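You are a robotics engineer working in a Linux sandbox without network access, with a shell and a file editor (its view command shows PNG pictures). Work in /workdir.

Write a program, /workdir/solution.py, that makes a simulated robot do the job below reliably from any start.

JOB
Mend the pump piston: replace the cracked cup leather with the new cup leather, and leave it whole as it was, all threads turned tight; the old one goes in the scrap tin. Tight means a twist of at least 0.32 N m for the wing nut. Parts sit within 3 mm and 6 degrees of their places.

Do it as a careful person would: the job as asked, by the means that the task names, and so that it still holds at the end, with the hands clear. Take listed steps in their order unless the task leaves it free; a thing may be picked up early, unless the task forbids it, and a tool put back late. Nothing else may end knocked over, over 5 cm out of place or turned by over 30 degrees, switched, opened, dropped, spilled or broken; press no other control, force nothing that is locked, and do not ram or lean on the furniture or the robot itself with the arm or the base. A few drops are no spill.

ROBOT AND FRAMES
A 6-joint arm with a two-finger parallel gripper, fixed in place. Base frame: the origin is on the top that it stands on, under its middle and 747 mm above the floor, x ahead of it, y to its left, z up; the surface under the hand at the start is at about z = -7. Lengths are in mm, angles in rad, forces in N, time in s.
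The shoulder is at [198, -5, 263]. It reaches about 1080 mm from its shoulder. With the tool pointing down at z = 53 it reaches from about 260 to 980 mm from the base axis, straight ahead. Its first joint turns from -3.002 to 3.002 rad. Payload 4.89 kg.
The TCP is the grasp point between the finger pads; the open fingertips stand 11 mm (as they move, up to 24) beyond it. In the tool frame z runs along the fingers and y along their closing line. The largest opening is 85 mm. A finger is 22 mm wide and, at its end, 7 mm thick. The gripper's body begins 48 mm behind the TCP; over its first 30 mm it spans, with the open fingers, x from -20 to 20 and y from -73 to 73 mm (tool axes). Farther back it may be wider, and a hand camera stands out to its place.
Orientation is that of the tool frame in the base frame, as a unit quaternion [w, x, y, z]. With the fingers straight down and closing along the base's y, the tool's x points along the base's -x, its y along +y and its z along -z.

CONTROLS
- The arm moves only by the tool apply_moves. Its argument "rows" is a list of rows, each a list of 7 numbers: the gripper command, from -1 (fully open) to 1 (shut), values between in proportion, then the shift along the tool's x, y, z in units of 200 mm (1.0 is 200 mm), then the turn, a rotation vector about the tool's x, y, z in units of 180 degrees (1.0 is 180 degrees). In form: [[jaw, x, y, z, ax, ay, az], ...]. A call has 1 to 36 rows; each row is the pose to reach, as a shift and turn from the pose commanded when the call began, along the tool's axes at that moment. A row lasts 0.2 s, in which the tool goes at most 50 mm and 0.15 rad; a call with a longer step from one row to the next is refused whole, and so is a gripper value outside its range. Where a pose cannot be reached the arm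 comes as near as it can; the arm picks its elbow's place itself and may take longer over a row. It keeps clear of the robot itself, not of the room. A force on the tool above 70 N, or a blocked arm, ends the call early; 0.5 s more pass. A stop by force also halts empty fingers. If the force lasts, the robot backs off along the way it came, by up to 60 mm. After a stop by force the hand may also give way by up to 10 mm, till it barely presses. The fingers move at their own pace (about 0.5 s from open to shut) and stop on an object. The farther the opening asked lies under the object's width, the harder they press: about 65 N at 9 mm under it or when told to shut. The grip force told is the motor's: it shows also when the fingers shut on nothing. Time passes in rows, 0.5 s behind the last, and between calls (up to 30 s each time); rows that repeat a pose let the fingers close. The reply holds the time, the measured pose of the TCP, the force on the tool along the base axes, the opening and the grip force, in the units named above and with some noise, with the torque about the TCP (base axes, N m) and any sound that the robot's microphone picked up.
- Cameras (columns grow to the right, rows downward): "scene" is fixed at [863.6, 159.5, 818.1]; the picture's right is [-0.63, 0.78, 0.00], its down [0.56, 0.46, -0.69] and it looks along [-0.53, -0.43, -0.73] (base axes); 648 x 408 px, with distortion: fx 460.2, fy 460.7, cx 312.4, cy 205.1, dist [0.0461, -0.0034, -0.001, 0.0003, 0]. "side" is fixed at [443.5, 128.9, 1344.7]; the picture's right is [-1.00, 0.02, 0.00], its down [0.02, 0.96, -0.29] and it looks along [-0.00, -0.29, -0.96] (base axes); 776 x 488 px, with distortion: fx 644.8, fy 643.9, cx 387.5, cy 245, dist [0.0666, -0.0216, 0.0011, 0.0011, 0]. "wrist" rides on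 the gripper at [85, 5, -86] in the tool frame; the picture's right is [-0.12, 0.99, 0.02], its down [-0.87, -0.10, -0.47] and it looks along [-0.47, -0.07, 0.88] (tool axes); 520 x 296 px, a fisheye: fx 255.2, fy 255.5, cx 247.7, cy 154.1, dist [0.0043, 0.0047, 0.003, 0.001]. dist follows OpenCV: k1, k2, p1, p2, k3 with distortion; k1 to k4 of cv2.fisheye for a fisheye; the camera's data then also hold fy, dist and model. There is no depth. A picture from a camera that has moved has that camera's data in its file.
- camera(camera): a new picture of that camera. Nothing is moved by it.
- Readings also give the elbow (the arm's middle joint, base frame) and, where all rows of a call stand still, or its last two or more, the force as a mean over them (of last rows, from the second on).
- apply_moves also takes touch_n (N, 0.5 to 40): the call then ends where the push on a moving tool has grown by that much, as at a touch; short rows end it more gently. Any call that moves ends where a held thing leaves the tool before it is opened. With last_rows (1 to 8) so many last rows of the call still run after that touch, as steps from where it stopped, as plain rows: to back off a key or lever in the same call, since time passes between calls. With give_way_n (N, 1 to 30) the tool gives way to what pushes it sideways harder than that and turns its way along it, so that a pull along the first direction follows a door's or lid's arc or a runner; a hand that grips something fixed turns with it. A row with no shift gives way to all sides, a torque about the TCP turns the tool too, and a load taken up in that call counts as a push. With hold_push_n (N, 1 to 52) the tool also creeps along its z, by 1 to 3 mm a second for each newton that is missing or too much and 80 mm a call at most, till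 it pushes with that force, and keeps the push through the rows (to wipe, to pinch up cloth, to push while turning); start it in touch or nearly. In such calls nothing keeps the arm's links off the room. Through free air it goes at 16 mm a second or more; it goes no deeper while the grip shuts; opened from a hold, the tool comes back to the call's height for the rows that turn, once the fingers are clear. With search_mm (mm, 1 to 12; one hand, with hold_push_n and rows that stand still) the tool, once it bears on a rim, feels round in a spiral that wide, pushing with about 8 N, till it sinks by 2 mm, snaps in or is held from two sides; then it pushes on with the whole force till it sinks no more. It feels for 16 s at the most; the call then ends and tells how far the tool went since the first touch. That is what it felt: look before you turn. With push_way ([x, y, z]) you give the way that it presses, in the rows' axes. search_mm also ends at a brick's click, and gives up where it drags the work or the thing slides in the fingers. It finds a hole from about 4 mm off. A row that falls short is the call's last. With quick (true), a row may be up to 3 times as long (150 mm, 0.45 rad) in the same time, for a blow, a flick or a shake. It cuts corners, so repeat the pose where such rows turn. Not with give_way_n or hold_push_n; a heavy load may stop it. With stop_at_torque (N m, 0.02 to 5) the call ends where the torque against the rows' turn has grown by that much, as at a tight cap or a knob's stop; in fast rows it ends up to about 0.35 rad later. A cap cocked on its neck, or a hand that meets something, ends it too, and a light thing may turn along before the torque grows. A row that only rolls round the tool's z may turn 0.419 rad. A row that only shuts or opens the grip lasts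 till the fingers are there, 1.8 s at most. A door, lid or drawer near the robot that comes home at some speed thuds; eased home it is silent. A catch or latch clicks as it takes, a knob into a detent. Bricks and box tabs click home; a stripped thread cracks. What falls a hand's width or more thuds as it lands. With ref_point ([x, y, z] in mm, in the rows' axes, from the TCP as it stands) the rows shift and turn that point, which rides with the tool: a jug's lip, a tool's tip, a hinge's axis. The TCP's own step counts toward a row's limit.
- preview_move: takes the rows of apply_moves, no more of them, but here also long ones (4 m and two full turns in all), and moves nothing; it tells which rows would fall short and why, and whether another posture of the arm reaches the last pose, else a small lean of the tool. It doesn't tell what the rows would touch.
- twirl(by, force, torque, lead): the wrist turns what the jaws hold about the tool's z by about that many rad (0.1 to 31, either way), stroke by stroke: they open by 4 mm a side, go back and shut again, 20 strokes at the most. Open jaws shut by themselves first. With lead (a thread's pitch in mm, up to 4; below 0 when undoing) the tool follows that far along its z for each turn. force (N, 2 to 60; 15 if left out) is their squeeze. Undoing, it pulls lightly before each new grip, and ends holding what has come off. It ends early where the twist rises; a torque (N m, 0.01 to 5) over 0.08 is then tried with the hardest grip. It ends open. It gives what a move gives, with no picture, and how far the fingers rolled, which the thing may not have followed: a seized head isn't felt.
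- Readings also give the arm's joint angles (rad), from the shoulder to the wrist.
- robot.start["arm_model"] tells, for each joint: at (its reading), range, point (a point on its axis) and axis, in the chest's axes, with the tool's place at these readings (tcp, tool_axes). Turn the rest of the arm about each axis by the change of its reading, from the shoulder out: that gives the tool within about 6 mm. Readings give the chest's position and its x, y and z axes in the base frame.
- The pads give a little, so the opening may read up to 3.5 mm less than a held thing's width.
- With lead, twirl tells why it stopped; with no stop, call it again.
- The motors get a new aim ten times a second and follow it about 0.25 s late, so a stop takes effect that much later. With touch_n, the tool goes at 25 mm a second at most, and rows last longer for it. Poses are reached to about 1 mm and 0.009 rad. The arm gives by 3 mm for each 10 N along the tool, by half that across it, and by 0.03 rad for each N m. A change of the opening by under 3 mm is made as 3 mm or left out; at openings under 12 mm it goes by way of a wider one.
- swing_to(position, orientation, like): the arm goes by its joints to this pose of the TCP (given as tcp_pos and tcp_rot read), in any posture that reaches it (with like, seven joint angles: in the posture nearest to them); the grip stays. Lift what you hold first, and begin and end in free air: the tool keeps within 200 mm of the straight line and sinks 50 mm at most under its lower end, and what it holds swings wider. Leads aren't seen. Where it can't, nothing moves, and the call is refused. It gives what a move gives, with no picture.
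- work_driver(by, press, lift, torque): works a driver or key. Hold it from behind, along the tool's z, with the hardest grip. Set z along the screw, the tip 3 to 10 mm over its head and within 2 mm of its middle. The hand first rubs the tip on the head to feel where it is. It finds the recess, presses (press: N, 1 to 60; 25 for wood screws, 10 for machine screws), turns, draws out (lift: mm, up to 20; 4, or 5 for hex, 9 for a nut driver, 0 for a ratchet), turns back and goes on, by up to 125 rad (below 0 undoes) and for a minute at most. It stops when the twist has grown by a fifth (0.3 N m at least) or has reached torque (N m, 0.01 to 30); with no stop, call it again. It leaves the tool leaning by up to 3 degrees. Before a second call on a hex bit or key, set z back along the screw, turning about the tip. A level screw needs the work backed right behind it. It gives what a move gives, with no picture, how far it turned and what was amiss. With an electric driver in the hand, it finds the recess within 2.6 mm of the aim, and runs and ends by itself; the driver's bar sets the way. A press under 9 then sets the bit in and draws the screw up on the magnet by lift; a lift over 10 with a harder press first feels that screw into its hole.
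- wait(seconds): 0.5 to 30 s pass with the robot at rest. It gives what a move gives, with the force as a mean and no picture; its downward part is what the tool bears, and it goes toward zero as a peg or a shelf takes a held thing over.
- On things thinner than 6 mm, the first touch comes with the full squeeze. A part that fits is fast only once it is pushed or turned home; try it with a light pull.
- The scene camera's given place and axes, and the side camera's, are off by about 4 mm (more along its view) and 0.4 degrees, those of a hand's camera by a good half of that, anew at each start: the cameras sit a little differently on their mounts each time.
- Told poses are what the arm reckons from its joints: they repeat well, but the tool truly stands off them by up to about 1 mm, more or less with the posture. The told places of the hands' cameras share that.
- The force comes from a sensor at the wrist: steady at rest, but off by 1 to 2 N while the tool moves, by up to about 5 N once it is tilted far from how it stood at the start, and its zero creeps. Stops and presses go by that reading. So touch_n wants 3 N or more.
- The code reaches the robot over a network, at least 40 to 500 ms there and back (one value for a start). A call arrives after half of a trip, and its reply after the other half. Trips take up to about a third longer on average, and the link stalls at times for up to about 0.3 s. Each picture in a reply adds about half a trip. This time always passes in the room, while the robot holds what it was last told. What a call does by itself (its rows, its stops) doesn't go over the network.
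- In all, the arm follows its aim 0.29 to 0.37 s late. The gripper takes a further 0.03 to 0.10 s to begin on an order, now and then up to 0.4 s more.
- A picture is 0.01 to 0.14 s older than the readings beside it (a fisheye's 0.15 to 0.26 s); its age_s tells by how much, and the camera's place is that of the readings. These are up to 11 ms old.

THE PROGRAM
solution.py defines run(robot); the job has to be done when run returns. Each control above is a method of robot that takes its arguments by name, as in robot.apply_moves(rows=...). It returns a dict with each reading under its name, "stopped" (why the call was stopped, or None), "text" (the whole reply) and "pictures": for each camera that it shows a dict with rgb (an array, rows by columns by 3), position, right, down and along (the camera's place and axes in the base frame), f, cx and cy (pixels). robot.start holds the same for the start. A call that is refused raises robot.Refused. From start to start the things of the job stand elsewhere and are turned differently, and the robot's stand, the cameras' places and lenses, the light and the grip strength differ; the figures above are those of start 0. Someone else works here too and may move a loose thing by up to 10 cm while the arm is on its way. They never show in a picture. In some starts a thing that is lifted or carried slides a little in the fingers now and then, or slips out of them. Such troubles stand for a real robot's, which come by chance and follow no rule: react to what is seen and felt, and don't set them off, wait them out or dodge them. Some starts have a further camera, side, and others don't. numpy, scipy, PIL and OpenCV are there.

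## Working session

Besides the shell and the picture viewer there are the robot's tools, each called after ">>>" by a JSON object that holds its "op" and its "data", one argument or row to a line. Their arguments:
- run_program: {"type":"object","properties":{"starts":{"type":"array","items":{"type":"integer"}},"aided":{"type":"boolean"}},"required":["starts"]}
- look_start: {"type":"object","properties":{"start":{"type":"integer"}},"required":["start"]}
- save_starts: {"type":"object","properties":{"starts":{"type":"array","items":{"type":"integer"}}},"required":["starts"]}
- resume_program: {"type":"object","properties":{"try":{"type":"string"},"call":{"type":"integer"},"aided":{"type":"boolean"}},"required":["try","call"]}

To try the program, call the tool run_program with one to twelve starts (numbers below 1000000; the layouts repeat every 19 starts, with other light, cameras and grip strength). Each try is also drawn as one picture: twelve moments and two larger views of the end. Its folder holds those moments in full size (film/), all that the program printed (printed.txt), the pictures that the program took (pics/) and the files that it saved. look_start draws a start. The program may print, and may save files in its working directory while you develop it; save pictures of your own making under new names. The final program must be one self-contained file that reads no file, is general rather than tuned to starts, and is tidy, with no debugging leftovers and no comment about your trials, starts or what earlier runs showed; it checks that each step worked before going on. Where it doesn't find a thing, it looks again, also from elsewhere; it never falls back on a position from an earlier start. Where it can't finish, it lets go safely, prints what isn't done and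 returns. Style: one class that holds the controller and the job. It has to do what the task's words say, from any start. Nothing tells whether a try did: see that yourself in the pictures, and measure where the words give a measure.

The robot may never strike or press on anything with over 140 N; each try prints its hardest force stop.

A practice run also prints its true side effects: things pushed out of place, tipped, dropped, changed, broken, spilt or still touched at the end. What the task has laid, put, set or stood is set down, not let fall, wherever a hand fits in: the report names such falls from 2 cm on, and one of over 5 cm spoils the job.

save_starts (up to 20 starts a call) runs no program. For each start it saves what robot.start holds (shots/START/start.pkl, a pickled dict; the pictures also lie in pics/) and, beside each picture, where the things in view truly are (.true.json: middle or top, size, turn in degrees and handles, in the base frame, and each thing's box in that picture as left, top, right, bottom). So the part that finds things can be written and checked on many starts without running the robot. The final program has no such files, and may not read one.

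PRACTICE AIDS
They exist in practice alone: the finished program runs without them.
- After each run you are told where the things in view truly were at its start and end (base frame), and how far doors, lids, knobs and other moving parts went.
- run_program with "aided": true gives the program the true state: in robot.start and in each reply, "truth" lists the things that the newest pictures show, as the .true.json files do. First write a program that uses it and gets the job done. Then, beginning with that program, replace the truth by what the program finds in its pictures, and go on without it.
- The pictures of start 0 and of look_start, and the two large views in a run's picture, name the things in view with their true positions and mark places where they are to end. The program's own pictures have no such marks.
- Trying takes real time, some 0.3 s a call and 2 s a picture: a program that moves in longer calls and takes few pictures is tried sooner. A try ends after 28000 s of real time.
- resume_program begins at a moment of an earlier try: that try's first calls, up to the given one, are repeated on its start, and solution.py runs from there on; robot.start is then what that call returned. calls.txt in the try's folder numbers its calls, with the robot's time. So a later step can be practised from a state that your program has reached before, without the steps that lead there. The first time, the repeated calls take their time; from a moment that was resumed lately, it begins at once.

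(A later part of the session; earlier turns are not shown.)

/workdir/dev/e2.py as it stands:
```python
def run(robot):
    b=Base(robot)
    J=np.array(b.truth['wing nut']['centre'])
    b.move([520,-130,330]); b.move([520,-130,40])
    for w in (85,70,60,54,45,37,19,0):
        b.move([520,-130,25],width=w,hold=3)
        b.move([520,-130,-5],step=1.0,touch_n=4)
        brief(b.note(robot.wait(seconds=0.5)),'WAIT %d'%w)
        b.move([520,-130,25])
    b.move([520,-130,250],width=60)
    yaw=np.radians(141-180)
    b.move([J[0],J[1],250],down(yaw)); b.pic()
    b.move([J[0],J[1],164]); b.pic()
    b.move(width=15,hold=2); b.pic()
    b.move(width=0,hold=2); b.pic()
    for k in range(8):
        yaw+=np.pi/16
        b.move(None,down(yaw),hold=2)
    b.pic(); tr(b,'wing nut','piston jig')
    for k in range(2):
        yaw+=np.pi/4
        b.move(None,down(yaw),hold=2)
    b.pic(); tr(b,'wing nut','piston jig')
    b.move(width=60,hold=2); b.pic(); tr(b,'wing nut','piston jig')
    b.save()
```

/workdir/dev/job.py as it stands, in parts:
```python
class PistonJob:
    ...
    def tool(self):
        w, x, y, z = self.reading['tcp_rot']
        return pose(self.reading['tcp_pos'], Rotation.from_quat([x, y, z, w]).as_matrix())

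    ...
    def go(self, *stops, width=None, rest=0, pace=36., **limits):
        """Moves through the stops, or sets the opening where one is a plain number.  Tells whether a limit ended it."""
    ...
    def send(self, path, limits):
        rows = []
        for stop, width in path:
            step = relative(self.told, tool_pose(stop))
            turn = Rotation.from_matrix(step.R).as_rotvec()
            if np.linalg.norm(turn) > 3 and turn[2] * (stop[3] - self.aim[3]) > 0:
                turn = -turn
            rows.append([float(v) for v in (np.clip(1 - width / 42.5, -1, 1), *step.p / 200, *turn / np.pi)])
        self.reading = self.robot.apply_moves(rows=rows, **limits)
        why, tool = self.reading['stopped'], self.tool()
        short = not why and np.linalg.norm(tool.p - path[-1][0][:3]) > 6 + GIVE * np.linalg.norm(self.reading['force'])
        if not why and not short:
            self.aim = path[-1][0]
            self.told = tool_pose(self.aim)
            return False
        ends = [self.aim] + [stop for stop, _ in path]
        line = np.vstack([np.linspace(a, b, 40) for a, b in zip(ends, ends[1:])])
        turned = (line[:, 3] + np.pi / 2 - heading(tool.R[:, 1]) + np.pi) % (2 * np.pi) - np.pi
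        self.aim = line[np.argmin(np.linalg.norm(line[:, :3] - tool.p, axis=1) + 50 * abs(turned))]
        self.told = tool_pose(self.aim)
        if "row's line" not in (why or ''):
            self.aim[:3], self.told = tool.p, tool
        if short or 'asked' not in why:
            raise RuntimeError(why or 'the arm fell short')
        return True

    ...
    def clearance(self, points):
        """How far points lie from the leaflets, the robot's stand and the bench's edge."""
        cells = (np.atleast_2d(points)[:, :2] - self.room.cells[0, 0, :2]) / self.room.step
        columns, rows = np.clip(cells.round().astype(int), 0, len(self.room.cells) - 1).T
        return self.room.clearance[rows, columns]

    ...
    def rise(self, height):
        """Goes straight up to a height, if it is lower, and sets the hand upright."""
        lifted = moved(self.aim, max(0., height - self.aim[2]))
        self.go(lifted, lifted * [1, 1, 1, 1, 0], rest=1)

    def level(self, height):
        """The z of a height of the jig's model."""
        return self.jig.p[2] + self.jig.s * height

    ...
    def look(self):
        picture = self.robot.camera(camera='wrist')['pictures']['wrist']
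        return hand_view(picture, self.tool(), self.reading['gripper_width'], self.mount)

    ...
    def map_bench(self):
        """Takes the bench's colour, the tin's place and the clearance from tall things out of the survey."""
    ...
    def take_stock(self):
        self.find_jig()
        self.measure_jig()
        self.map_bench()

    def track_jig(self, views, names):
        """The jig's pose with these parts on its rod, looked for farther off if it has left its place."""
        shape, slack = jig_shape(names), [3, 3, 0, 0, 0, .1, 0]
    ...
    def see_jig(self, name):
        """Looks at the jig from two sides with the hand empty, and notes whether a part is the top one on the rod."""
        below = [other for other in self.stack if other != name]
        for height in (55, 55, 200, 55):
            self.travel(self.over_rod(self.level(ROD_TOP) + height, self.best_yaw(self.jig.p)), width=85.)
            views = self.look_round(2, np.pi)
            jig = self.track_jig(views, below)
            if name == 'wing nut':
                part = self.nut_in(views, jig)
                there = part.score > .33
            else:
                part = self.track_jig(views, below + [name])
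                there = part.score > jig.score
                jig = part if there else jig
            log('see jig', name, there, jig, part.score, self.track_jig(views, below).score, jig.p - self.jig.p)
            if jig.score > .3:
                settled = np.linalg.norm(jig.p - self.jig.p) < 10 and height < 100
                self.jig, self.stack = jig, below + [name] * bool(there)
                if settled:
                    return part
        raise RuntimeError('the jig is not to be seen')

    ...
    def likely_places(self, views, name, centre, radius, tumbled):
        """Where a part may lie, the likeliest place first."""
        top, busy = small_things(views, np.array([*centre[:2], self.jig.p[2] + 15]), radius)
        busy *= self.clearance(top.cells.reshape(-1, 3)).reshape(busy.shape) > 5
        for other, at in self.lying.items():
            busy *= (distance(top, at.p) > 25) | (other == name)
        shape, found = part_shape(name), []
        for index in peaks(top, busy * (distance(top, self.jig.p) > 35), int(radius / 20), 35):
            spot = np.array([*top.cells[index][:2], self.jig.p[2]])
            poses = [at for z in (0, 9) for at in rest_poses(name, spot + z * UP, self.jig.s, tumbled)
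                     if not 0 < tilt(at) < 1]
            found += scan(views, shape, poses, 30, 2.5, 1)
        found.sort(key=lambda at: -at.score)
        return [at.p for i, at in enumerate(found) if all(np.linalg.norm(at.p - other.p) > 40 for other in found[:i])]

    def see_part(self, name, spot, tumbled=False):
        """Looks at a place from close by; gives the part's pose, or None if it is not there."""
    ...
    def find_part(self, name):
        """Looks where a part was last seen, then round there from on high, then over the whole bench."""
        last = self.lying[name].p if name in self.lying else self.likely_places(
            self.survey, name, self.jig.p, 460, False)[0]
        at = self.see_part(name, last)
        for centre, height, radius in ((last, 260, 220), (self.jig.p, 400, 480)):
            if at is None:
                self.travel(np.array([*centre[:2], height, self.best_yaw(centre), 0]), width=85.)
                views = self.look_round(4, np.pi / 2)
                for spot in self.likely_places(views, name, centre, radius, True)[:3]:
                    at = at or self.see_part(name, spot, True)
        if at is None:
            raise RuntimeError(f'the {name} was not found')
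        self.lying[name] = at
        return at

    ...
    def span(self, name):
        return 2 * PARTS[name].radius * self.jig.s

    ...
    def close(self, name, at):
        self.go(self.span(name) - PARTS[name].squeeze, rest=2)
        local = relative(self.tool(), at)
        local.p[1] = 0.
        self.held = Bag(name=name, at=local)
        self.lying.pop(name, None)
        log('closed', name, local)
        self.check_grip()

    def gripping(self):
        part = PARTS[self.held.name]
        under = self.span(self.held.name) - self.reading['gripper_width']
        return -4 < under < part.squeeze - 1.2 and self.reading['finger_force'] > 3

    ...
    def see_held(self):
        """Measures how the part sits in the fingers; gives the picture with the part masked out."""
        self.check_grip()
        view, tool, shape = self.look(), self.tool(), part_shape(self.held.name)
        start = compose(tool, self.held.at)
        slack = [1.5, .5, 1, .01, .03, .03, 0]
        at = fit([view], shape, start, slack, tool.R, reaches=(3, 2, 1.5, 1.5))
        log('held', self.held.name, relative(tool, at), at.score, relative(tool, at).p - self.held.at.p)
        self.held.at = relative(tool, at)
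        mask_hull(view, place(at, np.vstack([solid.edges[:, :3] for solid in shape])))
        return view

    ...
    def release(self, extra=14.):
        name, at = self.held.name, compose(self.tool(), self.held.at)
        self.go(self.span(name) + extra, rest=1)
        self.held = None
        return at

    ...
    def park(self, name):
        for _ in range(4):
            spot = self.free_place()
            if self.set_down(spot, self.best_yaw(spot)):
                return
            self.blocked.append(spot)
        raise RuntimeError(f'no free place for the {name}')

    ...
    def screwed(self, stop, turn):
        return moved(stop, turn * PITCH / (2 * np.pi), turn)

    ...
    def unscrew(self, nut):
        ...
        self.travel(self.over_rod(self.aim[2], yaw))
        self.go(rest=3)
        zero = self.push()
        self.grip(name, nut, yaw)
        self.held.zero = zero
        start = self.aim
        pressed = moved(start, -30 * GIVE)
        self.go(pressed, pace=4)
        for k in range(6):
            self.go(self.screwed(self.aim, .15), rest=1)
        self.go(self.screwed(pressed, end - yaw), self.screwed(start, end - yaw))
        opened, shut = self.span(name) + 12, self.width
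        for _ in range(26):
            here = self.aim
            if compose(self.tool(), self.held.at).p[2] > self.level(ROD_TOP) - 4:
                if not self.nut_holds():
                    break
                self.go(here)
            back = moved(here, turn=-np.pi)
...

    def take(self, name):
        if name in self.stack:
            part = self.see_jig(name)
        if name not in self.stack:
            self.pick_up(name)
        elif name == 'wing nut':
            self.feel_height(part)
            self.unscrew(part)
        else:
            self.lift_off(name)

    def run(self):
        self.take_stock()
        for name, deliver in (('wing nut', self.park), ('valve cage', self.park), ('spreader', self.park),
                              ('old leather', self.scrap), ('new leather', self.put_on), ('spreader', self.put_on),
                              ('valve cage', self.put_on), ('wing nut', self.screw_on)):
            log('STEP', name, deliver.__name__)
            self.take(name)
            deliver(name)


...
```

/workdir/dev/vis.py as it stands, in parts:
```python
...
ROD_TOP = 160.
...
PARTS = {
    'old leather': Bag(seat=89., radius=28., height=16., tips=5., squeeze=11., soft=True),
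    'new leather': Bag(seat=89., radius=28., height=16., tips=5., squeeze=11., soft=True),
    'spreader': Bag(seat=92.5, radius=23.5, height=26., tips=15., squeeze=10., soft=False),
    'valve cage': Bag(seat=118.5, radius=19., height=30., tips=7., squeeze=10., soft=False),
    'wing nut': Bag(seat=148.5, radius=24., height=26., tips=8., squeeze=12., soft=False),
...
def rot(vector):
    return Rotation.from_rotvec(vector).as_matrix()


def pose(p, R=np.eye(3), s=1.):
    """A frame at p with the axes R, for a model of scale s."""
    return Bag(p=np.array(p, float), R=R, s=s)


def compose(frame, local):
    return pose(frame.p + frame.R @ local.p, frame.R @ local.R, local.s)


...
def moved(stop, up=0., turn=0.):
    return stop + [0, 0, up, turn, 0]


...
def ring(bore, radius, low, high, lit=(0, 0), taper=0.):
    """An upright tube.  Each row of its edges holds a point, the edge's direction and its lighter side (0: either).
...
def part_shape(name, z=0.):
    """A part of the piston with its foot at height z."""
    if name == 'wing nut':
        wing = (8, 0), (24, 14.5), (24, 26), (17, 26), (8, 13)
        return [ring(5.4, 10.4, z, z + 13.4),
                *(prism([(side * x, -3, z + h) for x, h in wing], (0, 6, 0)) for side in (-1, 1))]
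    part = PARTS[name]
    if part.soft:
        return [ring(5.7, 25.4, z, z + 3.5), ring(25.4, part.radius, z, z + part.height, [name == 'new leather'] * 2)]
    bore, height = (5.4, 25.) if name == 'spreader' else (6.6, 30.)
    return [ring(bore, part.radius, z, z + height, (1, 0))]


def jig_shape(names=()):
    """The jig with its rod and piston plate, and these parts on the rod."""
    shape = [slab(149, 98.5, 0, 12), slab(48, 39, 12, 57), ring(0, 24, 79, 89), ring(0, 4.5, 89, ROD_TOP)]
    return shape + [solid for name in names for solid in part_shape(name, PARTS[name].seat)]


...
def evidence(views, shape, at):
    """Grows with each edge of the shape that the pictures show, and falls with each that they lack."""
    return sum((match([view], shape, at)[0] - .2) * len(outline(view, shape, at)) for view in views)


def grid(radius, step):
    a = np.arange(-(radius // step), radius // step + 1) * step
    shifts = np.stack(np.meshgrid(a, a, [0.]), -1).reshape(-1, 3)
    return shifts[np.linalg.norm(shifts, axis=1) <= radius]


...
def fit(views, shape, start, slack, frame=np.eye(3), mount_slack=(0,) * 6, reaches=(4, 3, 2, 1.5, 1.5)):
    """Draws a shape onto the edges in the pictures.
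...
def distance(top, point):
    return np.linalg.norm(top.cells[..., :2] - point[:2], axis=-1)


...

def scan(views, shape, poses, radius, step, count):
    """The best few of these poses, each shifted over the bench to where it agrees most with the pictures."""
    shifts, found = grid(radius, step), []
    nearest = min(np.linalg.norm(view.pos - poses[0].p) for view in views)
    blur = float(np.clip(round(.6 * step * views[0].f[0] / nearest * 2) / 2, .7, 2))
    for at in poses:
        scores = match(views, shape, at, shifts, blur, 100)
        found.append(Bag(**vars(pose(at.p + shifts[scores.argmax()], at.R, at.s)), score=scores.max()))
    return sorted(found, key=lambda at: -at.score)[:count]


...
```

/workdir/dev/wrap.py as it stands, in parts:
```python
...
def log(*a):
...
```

```bash
cd /workdir && python3 - <<'E'
s=open('dev/vis.py').read()
s=s.replace("[ring(5.7, 25.4, z, z + 3.5), ring(25.4, part.radius, z, z + part.height, [name == 'new leather'] * 2)]","[ring(5.5, 25.8, z, z + 4), ring(25.8, part.radius, z, z + 16.3, [name == 'new leather'] * 2, .09)]")
s=s.replace('''def scan(views, shape, poses, radius, step, count):
    """The best few of these poses, each shifted over the bench to where it agrees most with the pictures."""
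    shifts, found = grid(radius, step), []''','''def scan(views, shape, poses, radius, step, count, plane=np.eye(3)):
    """The best few of these poses, each shifted in a plane to where it agrees most with the pictures."""
    shifts, found = grid(radius, step) @ plane.T, []''')
open('dev/vis.py','w').write(s)
s=open('dev/job.py').read()
s=s.replace('''                there = part.score > jig.score
''','''                there = evidence(views, jig_shape(below + [name]), part) > evidence(views, jig_shape(below), jig)
''')
s=s.replace("part.score, self.track_jig(views, below).score, jig.p - self.jig.p)","part.score, evidence(views, jig_shape(below + [name]), jig), evidence(views, jig_shape(below), jig), jig.p - self.jig.p)")
s=s.replace('''        local.p[1] = 0.
''','''        local.p[1] = 0.
        if PARTS[name].soft:
            local.R = rot([0, np.arctan2(local.R[0, 2], local.R[2, 2]), 0])
            local.s = self.jig.s * np.array([1, self.reading['gripper_width'] / self.span(name), 1])
''')
s=s.replace('''        slack = [1.5, .5, 1, .01, .03, .03, 0]
        at = fit([view], shape, start, slack, tool.R, reaches=(3, 2, 1.5, 1.5))
''','''        slack = [1.5, .3, 1, .01, .03, .03 * (self.held.name == 'wing nut'), 0]
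        at = fit([view], shape, start, slack, tool.R, reaches=(3, 2, 1.5, 1.5))
        tipped = [compose(tool, pose(self.held.at.p, rot([0, a, 0]) @ self.held.at.R, start.s))
                  for a in np.linspace(-.6, .6, 13)]
        for guess in scan([view], shape, tipped, 15, 1., 2, tool.R[:, [0, 2, 1]]):
            slid = fit([view], shape, guess, slack, tool.R, reaches=(3, 2, 1.5, 1.5))
            if slid.score > max(at.score + .08, .4):
                log('SLID', at.score, slid.score)
                at = slid
''')
s=s.replace('''        busy *= self.clearance(top.cells.reshape(-1, 3)).reshape(busy.shape) > 5
''','''        busy *= self.clearance(top.cells.reshape(-1, 3)).reshape(busy.shape) > 10
        busy *= abs(distance(top, np.zeros(2)) - 600) < 340
''')
s=s.replace("np.linspace(a, b, 40)","np.linspace(a, b, 200)")
s=s.replace('''        for k in range(6):
            self.go(self.screwed(self.aim, .15), rest=1)
''','''        for k in range(2):
            self.go(self.screwed(self.aim, .12), rest=1)
''')
s=s.replace('''            self.take(name)
            deliver(name)
''','''            for attempt in range(3):
                try:
                    self.take(name, attempt)
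                    deliver(name)
                    break
                except RuntimeError as trouble:
                    log('TROUBLE', trouble, name)
                    self.recover()
            else:
                return

    def recover(self):
        self.go(rest=2)
        self.look()
        if self.held and self.gripping():
            foot = compose(self.tool(), self.held.at).p
            if np.linalg.norm((foot - self.jig.p)[:2]) < 5 and foot[2] < self.level(ROD_TOP) - 2:
                self.go(moved(self.aim, -80), touch_n=5)
                self.release()
            else:
                self.park(self.held.name)
        else:
            self.held = None
            self.go(max(self.width, self.reading['gripper_width'] + 10))
        self.rise(self.level(ROD_TOP) + 55)
        self.robot.camera(camera='scene')
        self.look()
        log('recovered', *PARTS)
''')
s=s.replace('''    def take(self, name):
        if name in self.stack:''','''    def take(self, name, again):
        if name in self.stack or again:''')
s=s.replace('''        last = self.lying[name].p if name in self.lying else self.likely_places(
            self.survey, name, self.jig.p, 460, False)[0]
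        at = self.see_part(name, last)
''','''        last = self.lying[name].p if name in self.lying else self.jig.p
        at = self.see_part(name, last) if name in self.lying else None
''')
s=s.replace('''        self.map_bench()

''','''        self.map_bench()
        self.lying['new leather'] = pose(self.likely_places(self.survey, 'new leather', self.jig.p, 460, False)[0])

''')
open('dev/job.py','w').write(s)
E
cat > dev/mk.sh <<'E'
cd /workdir; cat dev/vis.py dev/job.py dev/wrap.py $@ > solution.py; python3 -c "import solution"
E
sh dev/mk.sh
```

```text
(no output)
```

>>> {"op": "run_program", "data": {
  "starts": [78,79,80,81,82,83,84,85,86,87,88,92],
  "aided": true
}}

```text
start 78: the program ran to its end; ended at 223 s after 101 calls; force stops 0; side effects: pp worn is still touched; picture: runs/019_start78/film.png
truly, at the start (base frame, mm): piston jig middle [519.0, -301.0, 75.0], turned -137.0 degrees; piston plate middle [519.0, -301.0, 78.0], turned -137.0 degrees; cup leather middle [667.0, -183.0, 15.0], turned -128.0 degrees; brass spreader middle [519.0, -301.0, 100.0], turned -137.0 degrees; valve cage middle [519.0, -301.0, 127.0], turned -137.0 degrees; wing nut middle [519.0, -301.0, 155.0], turned -137.0 degrees; cracked cup leather middle [519.0, -301.0, 91.0], turned -137.0 degrees; scrap tin top [253.0, -238.0, 2.0], turned -163.0 degrees; spares board middle [725.0, -172.0, 2.0], turned 176.0 degrees; scrap tin middle [253.0, -238.0, 13.0], turned -163.0 degrees
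truly, at the end (base frame, mm): piston jig middle [519.0, -301.0, 75.0], turned -136.0 degrees; piston plate middle [518.0, -300.0, 78.0], turned -136.0 degrees; cup leather middle [667.0, -183.0, 15.0], turned -128.0 degrees; brass spreader middle [419.0, -156.0, 10.0], turned -136.0 degrees; valve cage middle [694.0, -301.0, 12.0], turned -136.0 degrees; wing nut middle [519.0, -126.0, 10.0], turned -76.0 degrees; cracked cup leather middle [519.0, -301.0, 91.0], turned -136.0 degrees; scrap tin top [253.0, -238.0, 2.0], turned -163.0 degrees; spares board middle [725.0, -172.0, 2.0], turned 176.0 degrees; scrap tin middle [253.0, -238.0, 13.0], turned -163.0 degrees; frog game leaflet middle [796.0, -551.0, 136.0], turned -177.0 degrees; pump piston leaflet middle [251.0, -568.0, 136.0], turned -176.0 degrees
            ~~~~~~~~^^^^^^^^^^^^^^^^^^
  File "solution.py", line 1152, in <genexpr>
    line = '#%d %s' % (_S.n, ' '.join(_f(x) for x in a))
                                      ~~^^^
  File "solution.py", line 1144, in _f
    return '<%s y%.1f t%.1f%s%s>' % (_f(v.p), np.degrees(heading(v.R[:, 0])), np.degrees(tilt(v)), ' s%.3f' % v.s if hasattr(v, 's') else '', ' sc%.2f' % v.score if hasattr(v, 'score') else '')
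                                                                                                   ~~~~~~~~~^~~~~
TypeError: only length-1 arrays can be converted to Python scalars

start 79: the program ran to its end; ended at 210 s after 101 calls; force stops 0; side effects: pp worn is still touched; picture: runs/019_start79/film.png
truly, at the start (base frame, mm): piston jig middle [230.0, -489.0, 77.0], turned -165.0 degrees; piston plate middle [230.0, -489.0, 81.0], turned -165.0 degrees; cup leather middle [267.0, -243.0, 17.0], turned -55.0 degrees; brass spreader middle [230.0, -489.0, 102.0], turned -165.0 degrees; valve cage middle [230.0, -489.0, 130.0], turned -165.0 degrees; wing nut middle [230.0, -489.0, 157.0], turned -165.0 degrees; cracked cup leather middle [230.0, -489.0, 93.0], turned -165.0 degrees; scrap tin top [223.0, -736.0, 3.0], turned -118.0 degrees
truly, at the end (base frame, mm): piston jig middle [230.0, -490.0, 77.0], turned -165.0 degrees; piston plate middle [230.0, -490.0, 81.0], turned -164.0 degrees; cup leather middle [267.0, -243.0, 17.0], turned -55.0 degrees; brass spreader middle [55.0, -494.0, 12.0], turned 166.0 degrees; valve cage middle [111.0, -360.0, 14.0], turned -163.0 degrees; wing nut middle [90.0, -595.0, 12.0], turned 37.0 degrees; cracked cup leather middle [230.0, -490.0, 93.0], turned -164.0 degrees; scrap tin top [223.0, -736.0, 3.0], turned -118.0 degrees; spares board middle [253.0, -277.0, 4.0], turned -67.0 degrees; scrap tin middle [223.0, -736.0, 15.0], turned -118.0 degrees; pump piston leaflet middle [539.0, -717.0, 130.0], turned -103.0 degrees; frog game leaflet middle [584.0, -210.0, 130.0], turned -90.0 degrees
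            ~~~~~~~~^^^^^^^^^^^^^^^^^^
  File "solution.py", line 1152, in <genexpr>
    line = '#%d %s' % (_S.n, ' '.join(_f(x) for x in a))
                                      ~~^^^
  File "solution.py", line 1144, in _f
    return '<%s y%.1f t%.1f%s%s>' % (_f(v.p), np.degrees(heading(v.R[:, 0])), np.degrees(tilt(v)), ' s%.3f' % v.s if hasattr(v, 's') else '', ' sc%.2f' % v.score if hasattr(v, 'score') else '')
                                                                                                   ~~~~~~~~~^~~~~
TypeError: only length-1 arrays can be converted to Python scalars

start 80: the program ran to its end; ended at 242 s after 113 calls; force stops 0; side effects: pp worn is still touched; picture: runs/019_start80/film.png
truly, at the start (base frame, mm): piston jig middle [507.0, -274.0, 66.0], turned -154.0 degrees; piston plate middle [507.0, -274.0, 69.0], turned -154.0 degrees; cup leather middle [714.0, -259.0, 9.0], turned -80.0 degrees; brass spreader middle [507.0, -274.0, 90.0], turned -154.0 degrees; valve cage middle [507.0, -274.0, 116.0], turned -154.0 degrees; wing nut middle [507.0, -274.0, 142.0], turned -154.0 degrees; cracked cup leather middle [507.0, -274.0, 81.0], turned -154.0 degrees; scrap tin top [199.0, -295.0, -4.0], turned 171.0 degrees; spares board middle [697.0, -214.0, -3.0], turned 162.0 degrees
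truly, at the end (base frame, mm): piston jig middle [507.0, -274.0, 66.0], turned -154.0 degrees; piston plate middle [506.0, -274.0, 69.0], turned -153.0 degrees; cup leather middle [714.0, -259.0, 9.0], turned -80.0 degrees; brass spreader middle [595.0, -124.0, 4.0], turned -153.0 degrees; valve cage middle [366.0, -169.0, 6.0], turned -152.0 degrees; wing nut middle [502.0, -99.0, 4.0], turned 106.0 degrees; cracked cup leather middle [507.0, -274.0, 81.0], turned -154.0 degrees; scrap tin top [199.0, -295.0, -4.0], turned 171.0 degrees; spares board middle [697.0, -214.0, -3.0], turned 162.0 degrees; scrap tin middle [199.0, -295.0, 7.0], turned 171.0 degrees; frog game leaflet middle [776.0, -534.0, 119.0], turned -174.0 degrees; frog game case middle [507.0, -362.0, -248.0], turned -171.0 degrees; pump piston leaflet middle [179.0, -555.0, 119.0], turned 179.0 degrees
            ~~~~~~~~^^^^^^^^^^^^^^^^^^
  File "solution.py", line 1152, in <genexpr>
    line = '#%d %s' % (_S.n, ' '.join(_f(x) for x in a))
                                      ~~^^^
  File "solution.py", line 1144, in _f
    return '<%s y%.1f t%.1f%s%s>' % (_f(v.p), np.degrees(heading(v.R[:, 0])), np.degrees(tilt(v)), ' s%.3f' % v.s if hasattr(v, 's') else '', ' sc%.2f' % v.score if hasattr(v, 'score') else '')
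                                                                                                   ~~~~~~~~~^~~~~
TypeError: only length-1 arrays can be converted to Python scalars

start 81: the program ran to its end; ended at 238 s after 116 calls; force stops 0; side effects: pp worn is still touched; picture: runs/019_start81/film.png
truly, at the start (base frame, mm): piston jig middle [336.0, -464.0, 69.0], turned -103.0 degrees; piston plate middle [336.0, -464.0, 73.0], turned -103.0 degrees; cup leather middle [309.0, -248.0, 1.0], turned -104.0 degrees; brass spreader middle [336.0, -464.0, 94.0], turned -103.0 degrees; valve cage middle [336.0, -464.0, 121.0], turned -103.0 degrees; wing nut middle [336.0, -464.0, 147.0], turned -103.0 degrees; cracked cup leather middle [336.0, -464.0, 85.0], turned -103.0 degrees; scrap tin top [229.0, -668.0, -3.0], turned -107.0 degrees; spares board middle [186.0, -270.0, -2.0], turned -83.0 degrees; frog game leaflet middle [607.0, -158.0, 122.0], turned -90.0 degrees
truly, at the end (base frame, mm): piston jig middle [336.0, -464.0, 69.0], turned -103.0 degrees; piston plate middle [336.0, -464.0, 73.0], turned -103.0 degrees; cup leather middle [309.0, -248.0, 1.0], turned -104.0 degrees; brass spreader middle [380.0, -634.0, 5.0], turned -103.0 degrees; valve cage middle [131.0, -555.0, 7.0], turned -103.0 degrees; wing nut middle [161.0, -465.0, 5.0], turned -130.0 degrees; cracked cup leather middle [336.0, -463.0, 85.0], turned -103.0 degrees; scrap tin top [229.0, -668.0, -3.0], turned -107.0 degrees; scrap tin middle [229.0, -668.0, 7.0], turned -107.0 degrees; spares board middle [186.0, -270.0, -2.0], turned -83.0 degrees; pump piston leaflet middle [590.0, -596.0, 122.0], turned -93.0 degrees; frog game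 leaflet middle [607.0, -158.0, 122.0], turned -90.0 degrees
            ~~~~~~~~^^^^^^^^^^^^^^^^^^
  File "solution.py", line 1152, in <genexpr>
    line = '#%d %s' % (_S.n, ' '.join(_f(x) for x in a))
                                      ~~^^^
  File "solution.py", line 1144, in _f
    return '<%s y%.1f t%.1f%s%s>' % (_f(v.p), np.degrees(heading(v.R[:, 0])), np.degrees(tilt(v)), ' s%.3f' % v.s if hasattr(v, 's') else '', ' sc%.2f' % v.score if hasattr(v, 'score') else '')
                                                                                                   ~~~~~~~~~^~~~~
TypeError: only length-1 arrays can be converted to Python scalars

start 82: the program ran to its end; ended at 224 s after 111 calls; force stops 0; side effects: pp worn is still touched; picture: runs/019_start82/film.png
truly, at the start (base frame, mm): 
truly, at the end (base frame, mm): 
            ~~~~~~~~^^^^^^^^^^^^^^^^^^
  File "solution.py", line 1152, in <genexpr>
    line = '#%d %s' % (_S.n, ' '.join(_f(x) for x in a))
                                      ~~^^^
  File "solution.py", line 1144, in _f
    return '<%s y%.1f t%.1f%s%s>' % (_f(v.p), np.degrees(heading(v.R[:, 0])), np.degrees(tilt(v)), ' s%.3f' % v.s if hasattr(v, 's') else '', ' sc%.2f' % v.score if hasattr(v, 'score') else '')
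                                                                                                   ~~~~~~~~~^~~~~
TypeError: only length-1 arrays can be converted to Python scalars

start 83: the program ran to its end; ended at 28 s after 18 calls; force stops 0; side effects: none; picture: runs/019_start83/film.png
truly, at the start (base frame, mm): piston jig middle [460.0, -273.0, 69.0], turned -172.0 degrees; piston plate middle [460.0, -273.0, 72.0], turned -172.0 degrees; cup leather middle [713.0, -268.0, 8.0], turned 96.0 degrees; brass spreader middle [460.0, -273.0, 93.0], turned -172.0 degrees; valve cage middle [460.0, -273.0, 119.0], turned -172.0 degrees; wing nut middle [460.0, -273.0, 145.0], turned -172.0 degrees; cracked cup leather middle [460.0, -273.0, 85.0], turned -172.0 degrees; scrap tin top [208.0, -341.0, 0.0], turned 180.0 degrees
truly, at the end (base frame, mm): piston jig middle [460.0, -273.0, 69.0], turned -172.0 degrees; piston plate middle [460.0, -273.0, 72.0], turned -172.0 degrees; cup leather middle [713.0, -268.0, 8.0], turned 96.0 degrees; brass spreader middle [460.0, -273.0, 93.0], turned -172.0 degrees; valve cage middle [460.0, -273.0, 119.0], turned -172.0 degrees; wing nut middle [460.0, -273.0, 145.0], turned -172.0 degrees; cracked cup leather middle [460.0, -273.0, 85.0], turned -172.0 degrees; scrap tin top [208.0, -341.0, 0.0], turned 180.0 degrees; spares board middle [672.0, -358.0, 0.0], turned -159.0 degrees; scrap tin middle [208.0, -341.0, 11.0], turned 180.0 degrees; pump piston leaflet middle [207.0, -538.0, 119.0], turned 171.0 degrees
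Traceback (most recent call last):
  File "solution.py", line 1187, in run
    _dev(_S.job)
    ~~~~^^^^^^^^
  File "solution.py", line 1195, in _dev
    job.run()
    ~~~~~~~^^
  File "solution.py", line 1100, in run
    self.take_stock()
    ~~~~~~~~~~~~~~~^^
  File "solution.py", line 672, in take_stock
    self.measure_jig()
    ~~~~~~~~~~~~~~~~^^
  File "solution.py", line 623, in measure_jig
    raise RuntimeError('the jig is not where it was seen')
RuntimeError: the jig is not where it was seen

start 84: the program ran to its end; ended at 234 s after 113 calls; force stops 0; side effects: pp worn is still touched; picture: runs/019_start84/film.png
truly, at the start (base frame, mm): piston jig middle [155.0, 515.0, 67.0], turned -137.0 degrees; piston plate middle [155.0, 515.0, 70.0], turned -137.0 degrees; cup leather middle [49.0, 715.0, 8.0], turned -131.0 degrees; brass spreader middle [155.0, 515.0, 91.0], turned -137.0 degrees; valve cage middle [155.0, 515.0, 118.0], turned -137.0 degrees; wing nut middle [155.0, 515.0, 144.0], turned -137.0 degrees; cracked cup leather middle [155.0, 515.0, 83.0], turned -137.0 degrees; scrap tin top [11.0, 335.0, -4.0], turned -96.0 degrees; pump piston leaflet middle [346.0, 137.0, 126.0], turned -82.0 degrees; scrap tin middle [11.0, 335.0, 7.0], turned -96.0 degrees
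truly, at the end (base frame, mm): piston jig middle [155.0, 515.0, 67.0], turned -135.0 degrees; piston plate middle [155.0, 515.0, 71.0], turned -135.0 degrees; cup leather middle [49.0, 715.0, 8.0], turned -131.0 degrees; brass spreader middle [-24.0, 620.0, 4.0], turned -134.0 degrees; valve cage middle [196.0, 686.0, 6.0], turned -134.0 degrees; wing nut middle [-19.0, 525.0, 4.0], turned -144.0 degrees; cracked cup leather middle [155.0, 515.0, 83.0], turned -135.0 degrees; scrap tin top [11.0, 335.0, -4.0], turned -96.0 degrees; spares board middle [49.0, 710.0, -4.0], turned -138.0 degrees; scrap tin middle [11.0, 335.0, 7.0], turned -96.0 degrees; frog game leaflet middle [424.0, 746.0, 126.0], turned -92.0 degrees; pump piston leaflet middle [346.0, 137.0, 126.0], turned -82.0 degrees
            ~~~~~~~~^^^^^^^^^^^^^^^^^^
  File "solution.py", line 1152, in <genexpr>
    line = '#%d %s' % (_S.n, ' '.join(_f(x) for x in a))
                                      ~~^^^
  File "solution.py", line 1144, in _f
    return '<%s y%.1f t%.1f%s%s>' % (_f(v.p), np.degrees(heading(v.R[:, 0])), np.degrees(tilt(v)), ' s%.3f' % v.s if hasattr(v, 's') else '', ' sc%.2f' % v.score if hasattr(v, 'score') else '')
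                                                                                                   ~~~~~~~~~^~~~~
TypeError: only length-1 arrays can be converted to Python scalars

start 85: the program ran to its end; ended at 346 s after 173 calls; force stops 0; side effects: pp worn is still touched; picture: runs/019_start85/film.png
truly, at the start (base frame, mm): piston jig middle [500.0, -218.0, 68.0], turned 117.0 degrees; piston plate middle [500.0, -218.0, 71.0], turned 117.0 degrees; cup leather middle [691.0, -174.0, 1.0], turned -41.0 degrees; brass spreader middle [500.0, -218.0, 91.0], turned 117.0 degrees; valve cage middle [500.0, -218.0, 117.0], turned 117.0 degrees; wing nut middle [500.0, -218.0, 144.0], turned 117.0 degrees; cracked cup leather middle [500.0, -218.0, 83.0], turned 117.0 degrees; scrap tin top [289.0, -224.0, -3.0], turned -178.0 degrees; pump piston leaflet middle [280.0, -455.0, 131.0], turned -178.0 degrees; scrap tin middle [289.0, -224.0, 8.0], turned -178.0 degrees
truly, at the end (base frame, mm): piston jig middle [500.0, -218.0, 68.0], turned 119.0 degrees; piston plate middle [500.0, -218.0, 71.0], turned 104.0 degrees; cup leather middle [691.0, -174.0, 1.0], turned -41.0 degrees; brass spreader middle [604.0, -78.0, 6.0], turned 89.0 degrees; valve cage middle [395.0, -79.0, 8.0], turned 86.0 degrees; wing nut middle [501.0, -43.0, 6.0], turned 112.0 degrees; cracked cup leather middle [501.0, -218.0, 83.0], turned 102.0 degrees; scrap tin top [289.0, -224.0, -3.0], turned -178.0 degrees; spares board middle [679.0, -256.0, -2.0], turned 166.0 degrees; scrap tin middle [289.0, -224.0, 8.0], turned -178.0 degrees; pump piston leaflet middle [280.0, -455.0, 131.0], turned -178.0 degrees; frog game leaflet middle [765.0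, -549.0, 131.0], turned 180.0 degrees
            ~~~~~~~~^^^^^^^^^^^^^^^^^^
  File "solution.py", line 1152, in <genexpr>
    line = '#%d %s' % (_S.n, ' '.join(_f(x) for x in a))
                                      ~~^^^
  File "solution.py", line 1144, in _f
    return '<%s y%.1f t%.1f%s%s>' % (_f(v.p), np.degrees(heading(v.R[:, 0])), np.degrees(tilt(v)), ' s%.3f' % v.s if hasattr(v, 's') else '', ' sc%.2f' % v.score if hasattr(v, 'score') else '')
                                                                                                   ~~~~~~~~~^~~~~
TypeError: only length-1 arrays can be converted to Python scalars

start 86: the program ran to its end; ended at 183 s after 92 calls; force stops 0; side effects: pp spreader is still touched; picture: runs/019_start86/film.png
truly, at the start (base frame, mm): piston jig middle [167.0, -489.0, 75.0], turned -27.0 degrees; piston plate middle [167.0, -489.0, 78.0], turned -27.0 degrees; cup leather middle [310.0, -220.0, 5.0], turned 157.0 degrees; brass spreader middle [167.0, -489.0, 100.0], turned -27.0 degrees; valve cage middle [167.0, -489.0, 127.0], turned -27.0 degrees; wing nut middle [167.0, -489.0, 155.0], turned -27.0 degrees; cracked cup leather middle [167.0, -489.0, 91.0], turned -27.0 degrees; scrap tin top [237.0, -748.0, 2.0], turned -74.0 degrees; frog game leaflet middle [578.0, -171.0, 121.0], turned -85.0 degrees; spares board middle [198.0, -206.0, 2.0], turned 97.0 degrees
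truly, at the end (base frame, mm): piston jig middle [167.0, -489.0, 75.0], turned -27.0 degrees; piston plate middle [167.0, -488.0, 78.0], turned -27.0 degrees; cup leather middle [310.0, -220.0, 5.0], turned 157.0 degrees; brass spreader middle [7.0, -574.0, 169.0], turned -57.0 degrees; valve cage middle [247.0, -319.0, 12.0], turned -27.0 degrees; wing nut middle [77.0, -639.0, 10.0], turned 59.0 degrees; cracked cup leather middle [167.0, -488.0, 91.0], turned -27.0 degrees; scrap tin top [237.0, -748.0, 2.0], turned -74.0 degrees; scrap tin middle [237.0, -748.0, 13.0], turned -74.0 degrees
.set_down(spot, self.best_yaw(spot)):
       ~~~~~~~~~~~~~^^^^^^^^^^^^^^^^^^^^^^^^^^^
  File "solution.py", line 855, in set_down
    self.travel(self.carrying(spot + 45 * UP, yaw))
    ~~~~~~~~~~~^^^^^^^^^^^^^^^^^^^^^^^^^^^^^^^^^^^^
  File "solution.py", line 545, in travel
    self.go(*stops, width=width, rest=1)
    ~~~~~~~^^^^^^^^^^^^^^^^^^^^^^^^^^^^^
  File "solution.py", line 479, in go
    if self.send(path[:count], limits):
       ~~~~~~~~~^^^^^^^^^^^^^^^^^^^^^^
  File "solution.py", line 507, in send
    raise RuntimeError(why or 'the arm fell short')
RuntimeError: the arm fell short

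start 87: the program ran to its end; ended at 217 s after 106 calls; force stops 0; side effects: pp worn is still touched; picture: runs/019_start87/film.png
truly, at the start (base frame, mm): piston jig middle [412.0, -277.0, 67.0], turned -45.0 degrees; piston plate middle [412.0, -277.0, 71.0], turned -45.0 degrees; cup leather middle [366.0, -107.0, -1.0], turned 86.0 degrees; brass spreader middle [412.0, -277.0, 91.0], turned -45.0 degrees; valve cage middle [412.0, -277.0, 118.0], turned -45.0 degrees; wing nut middle [412.0, -277.0, 145.0], turned -45.0 degrees; cracked cup leather middle [412.0, -277.0, 83.0], turned -45.0 degrees; scrap tin top [618.0, -407.0, -4.0], turned -42.0 degrees; scrap tin middle [618.0, -407.0, 7.0], turned -42.0 degrees; spares board middle [267.0, -87.0, -4.0], turned -44.0 degrees
truly, at the end (base frame, mm): piston jig middle [413.0, -277.0, 67.0], turned -46.0 degrees; piston plate middle [413.0, -277.0, 71.0], turned -46.0 degrees; cup leather middle [366.0, -107.0, -1.0], turned 86.0 degrees; brass spreader middle [322.0, -427.0, 4.0], turned -75.0 degrees; valve cage middle [238.0, -282.0, 6.0], turned -45.0 degrees; wing nut middle [423.0, -452.0, 4.0], turned -81.0 degrees; cracked cup leather middle [413.0, -277.0, 83.0], turned -45.0 degrees; scrap tin top [618.0, -407.0, -4.0], turned -42.0 degrees; spares board middle [267.0, -87.0, -4.0], turned -44.0 degrees; scrap tin middle [618.0, -407.0, 7.0], turned -42.0 degrees
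            ~~~~~~~~^^^^^^^^^^^^^^^^^^
  File "solution.py", line 1152, in <genexpr>
    line = '#%d %s' % (_S.n, ' '.join(_f(x) for x in a))
                                      ~~^^^
  File "solution.py", line 1144, in _f
    return '<%s y%.1f t%.1f%s%s>' % (_f(v.p), np.degrees(heading(v.R[:, 0])), np.degrees(tilt(v)), ' s%.3f' % v.s if hasattr(v, 's') else '', ' sc%.2f' % v.score if hasattr(v, 'score') else '')
                                                                                                   ~~~~~~~~~^~~~~
TypeError: only length-1 arrays can be converted to Python scalars

start 88: the program ran to its end; ended at 224 s after 102 calls; force stops 0; side effects: pp worn is still touched; picture: runs/019_start88/film.png
truly, at the start (base frame, mm): piston jig middle [253.0, -448.0, 78.0], turned -59.0 degrees; piston plate middle [253.0, -448.0, 82.0], turned -59.0 degrees; cup leather middle [319.0, -198.0, 16.0], turned 150.0 degrees; brass spreader middle [253.0, -448.0, 103.0], turned -59.0 degrees; valve cage middle [253.0, -448.0, 131.0], turned -59.0 degrees; wing nut middle [253.0, -448.0, 159.0], turned -59.0 degrees; cracked cup leather middle [253.0, -448.0, 95.0], turned -59.0 degrees; scrap tin top [262.0, -684.0, 4.0], turned -85.0 degrees; frog game leaflet middle [619.0, -223.0, 129.0], turned -97.0 degrees; spares board middle [300.0, -212.0, 4.0], turned -103.0 degrees
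truly, at the end (base frame, mm): piston jig middle [253.0, -448.0, 78.0], turned -58.0 degrees; piston plate middle [253.0, -448.0, 82.0], turned -59.0 degrees; cup leather middle [319.0, -198.0, 16.0], turned 150.0 degrees; brass spreader middle [118.0, -632.0, 12.0], turned -94.0 degrees; valve cage middle [98.0, -357.0, 14.0], turned -59.0 degrees; wing nut middle [103.0, -538.0, 12.0], turned 39.0 degrees; cracked cup leather middle [253.0, -447.0, 95.0], turned -59.0 degrees; scrap tin top [262.0, -684.0, 4.0], turned -85.0 degrees; scrap tin middle [262.0, -684.0, 15.0], turned -85.0 degrees; spares board middle [300.0, -212.0, 4.0], turned -103.0 degrees; pump piston leaflet middle [504.0, -718.0, 129.0], turned -84.0 degrees; frog game leaflet middle [619.0, -223.0, 129.0], turned -97.0 degrees
            ~~~~~~~~^^^^^^^^^^^^^^^^^^
  File "solution.py", line 1152, in <genexpr>
    line = '#%d %s' % (_S.n, ' '.join(_f(x) for x in a))
                                      ~~^^^
  File "solution.py", line 1144, in _f
    return '<%s y%.1f t%.1f%s%s>' % (_f(v.p), np.degrees(heading(v.R[:, 0])), np.degrees(tilt(v)), ' s%.3f' % v.s if hasattr(v, 's') else '', ' sc%.2f' % v.score if hasattr(v, 'score') else '')
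                                                                                                   ~~~~~~~~~^~~~~
TypeError: only length-1 arrays can be converted to Python scalars

start 92: the program ran to its end; ended at 265 s after 108 calls; force stops 0; side effects: pp worn is still touched; picture: runs/019_start92/film.png
truly, at the start (base frame, mm): piston jig middle [486.0, -176.0, 71.0], turned 179.0 degrees; piston plate middle [486.0, -176.0, 74.0], turned 179.0 degrees; cup leather middle [780.0, -326.0, 8.0], turned 16.0 degrees; brass spreader middle [486.0, -176.0, 96.0], turned 179.0 degrees; valve cage middle [486.0, -176.0, 123.0], turned 179.0 degrees; wing nut middle [486.0, -176.0, 151.0], turned 179.0 degrees; cracked cup leather middle [486.0, -176.0, 87.0], turned 179.0 degrees; scrap tin top [255.0, -306.0, -3.0], turned -175.0 degrees; pump piston leaflet middle [254.0, -556.0, 132.0], turned -164.0 degrees; scrap tin middle [255.0, -306.0, 8.0], turned -175.0 degrees
truly, at the end (base frame, mm): piston jig middle [486.0, -176.0, 71.0], turned 179.0 degrees; piston plate middle [486.0, -176.0, 74.0], turned 180.0 degrees; cup leather middle [780.0, -326.0, 8.0], turned 16.0 degrees; brass spreader middle [585.0, -31.0, 5.0], turned 149.0 degrees; valve cage middle [576.0, -326.0, 7.0], turned -180.0 degrees; wing nut middle [396.0, -27.0, 5.0], turned -67.0 degrees; cracked cup leather middle [486.0, -176.0, 87.0], turned -179.0 degrees; scrap tin top [255.0, -306.0, -3.0], turned -175.0 degrees; spares board middle [733.0, -266.0, -3.0], turned 172.0 degrees; scrap tin middle [255.0, -306.0, 8.0], turned -175.0 degrees; pump piston leaflet middle [254.0, -556.0, 132.0], turned -164.0 degrees
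            ~~~~~~~~^^^^^^^^^^^^^^^^^^
  File "solution.py", line 1152, in <genexpr>
    line = '#%d %s' % (_S.n, ' '.join(_f(x) for x in a))
                                      ~~^^^
  File "solution.py", line 1144, in _f
    return '<%s y%.1f t%.1f%s%s>' % (_f(v.p), np.degrees(heading(v.R[:, 0])), np.degrees(tilt(v)), ' s%.3f' % v.s if hasattr(v, 's') else '', ' sc%.2f' % v.score if hasattr(v, 'score') else '')
                                                                                                   ~~~~~~~~~^~~~~
TypeError: only length-1 arrays can be converted to Python scalars
```

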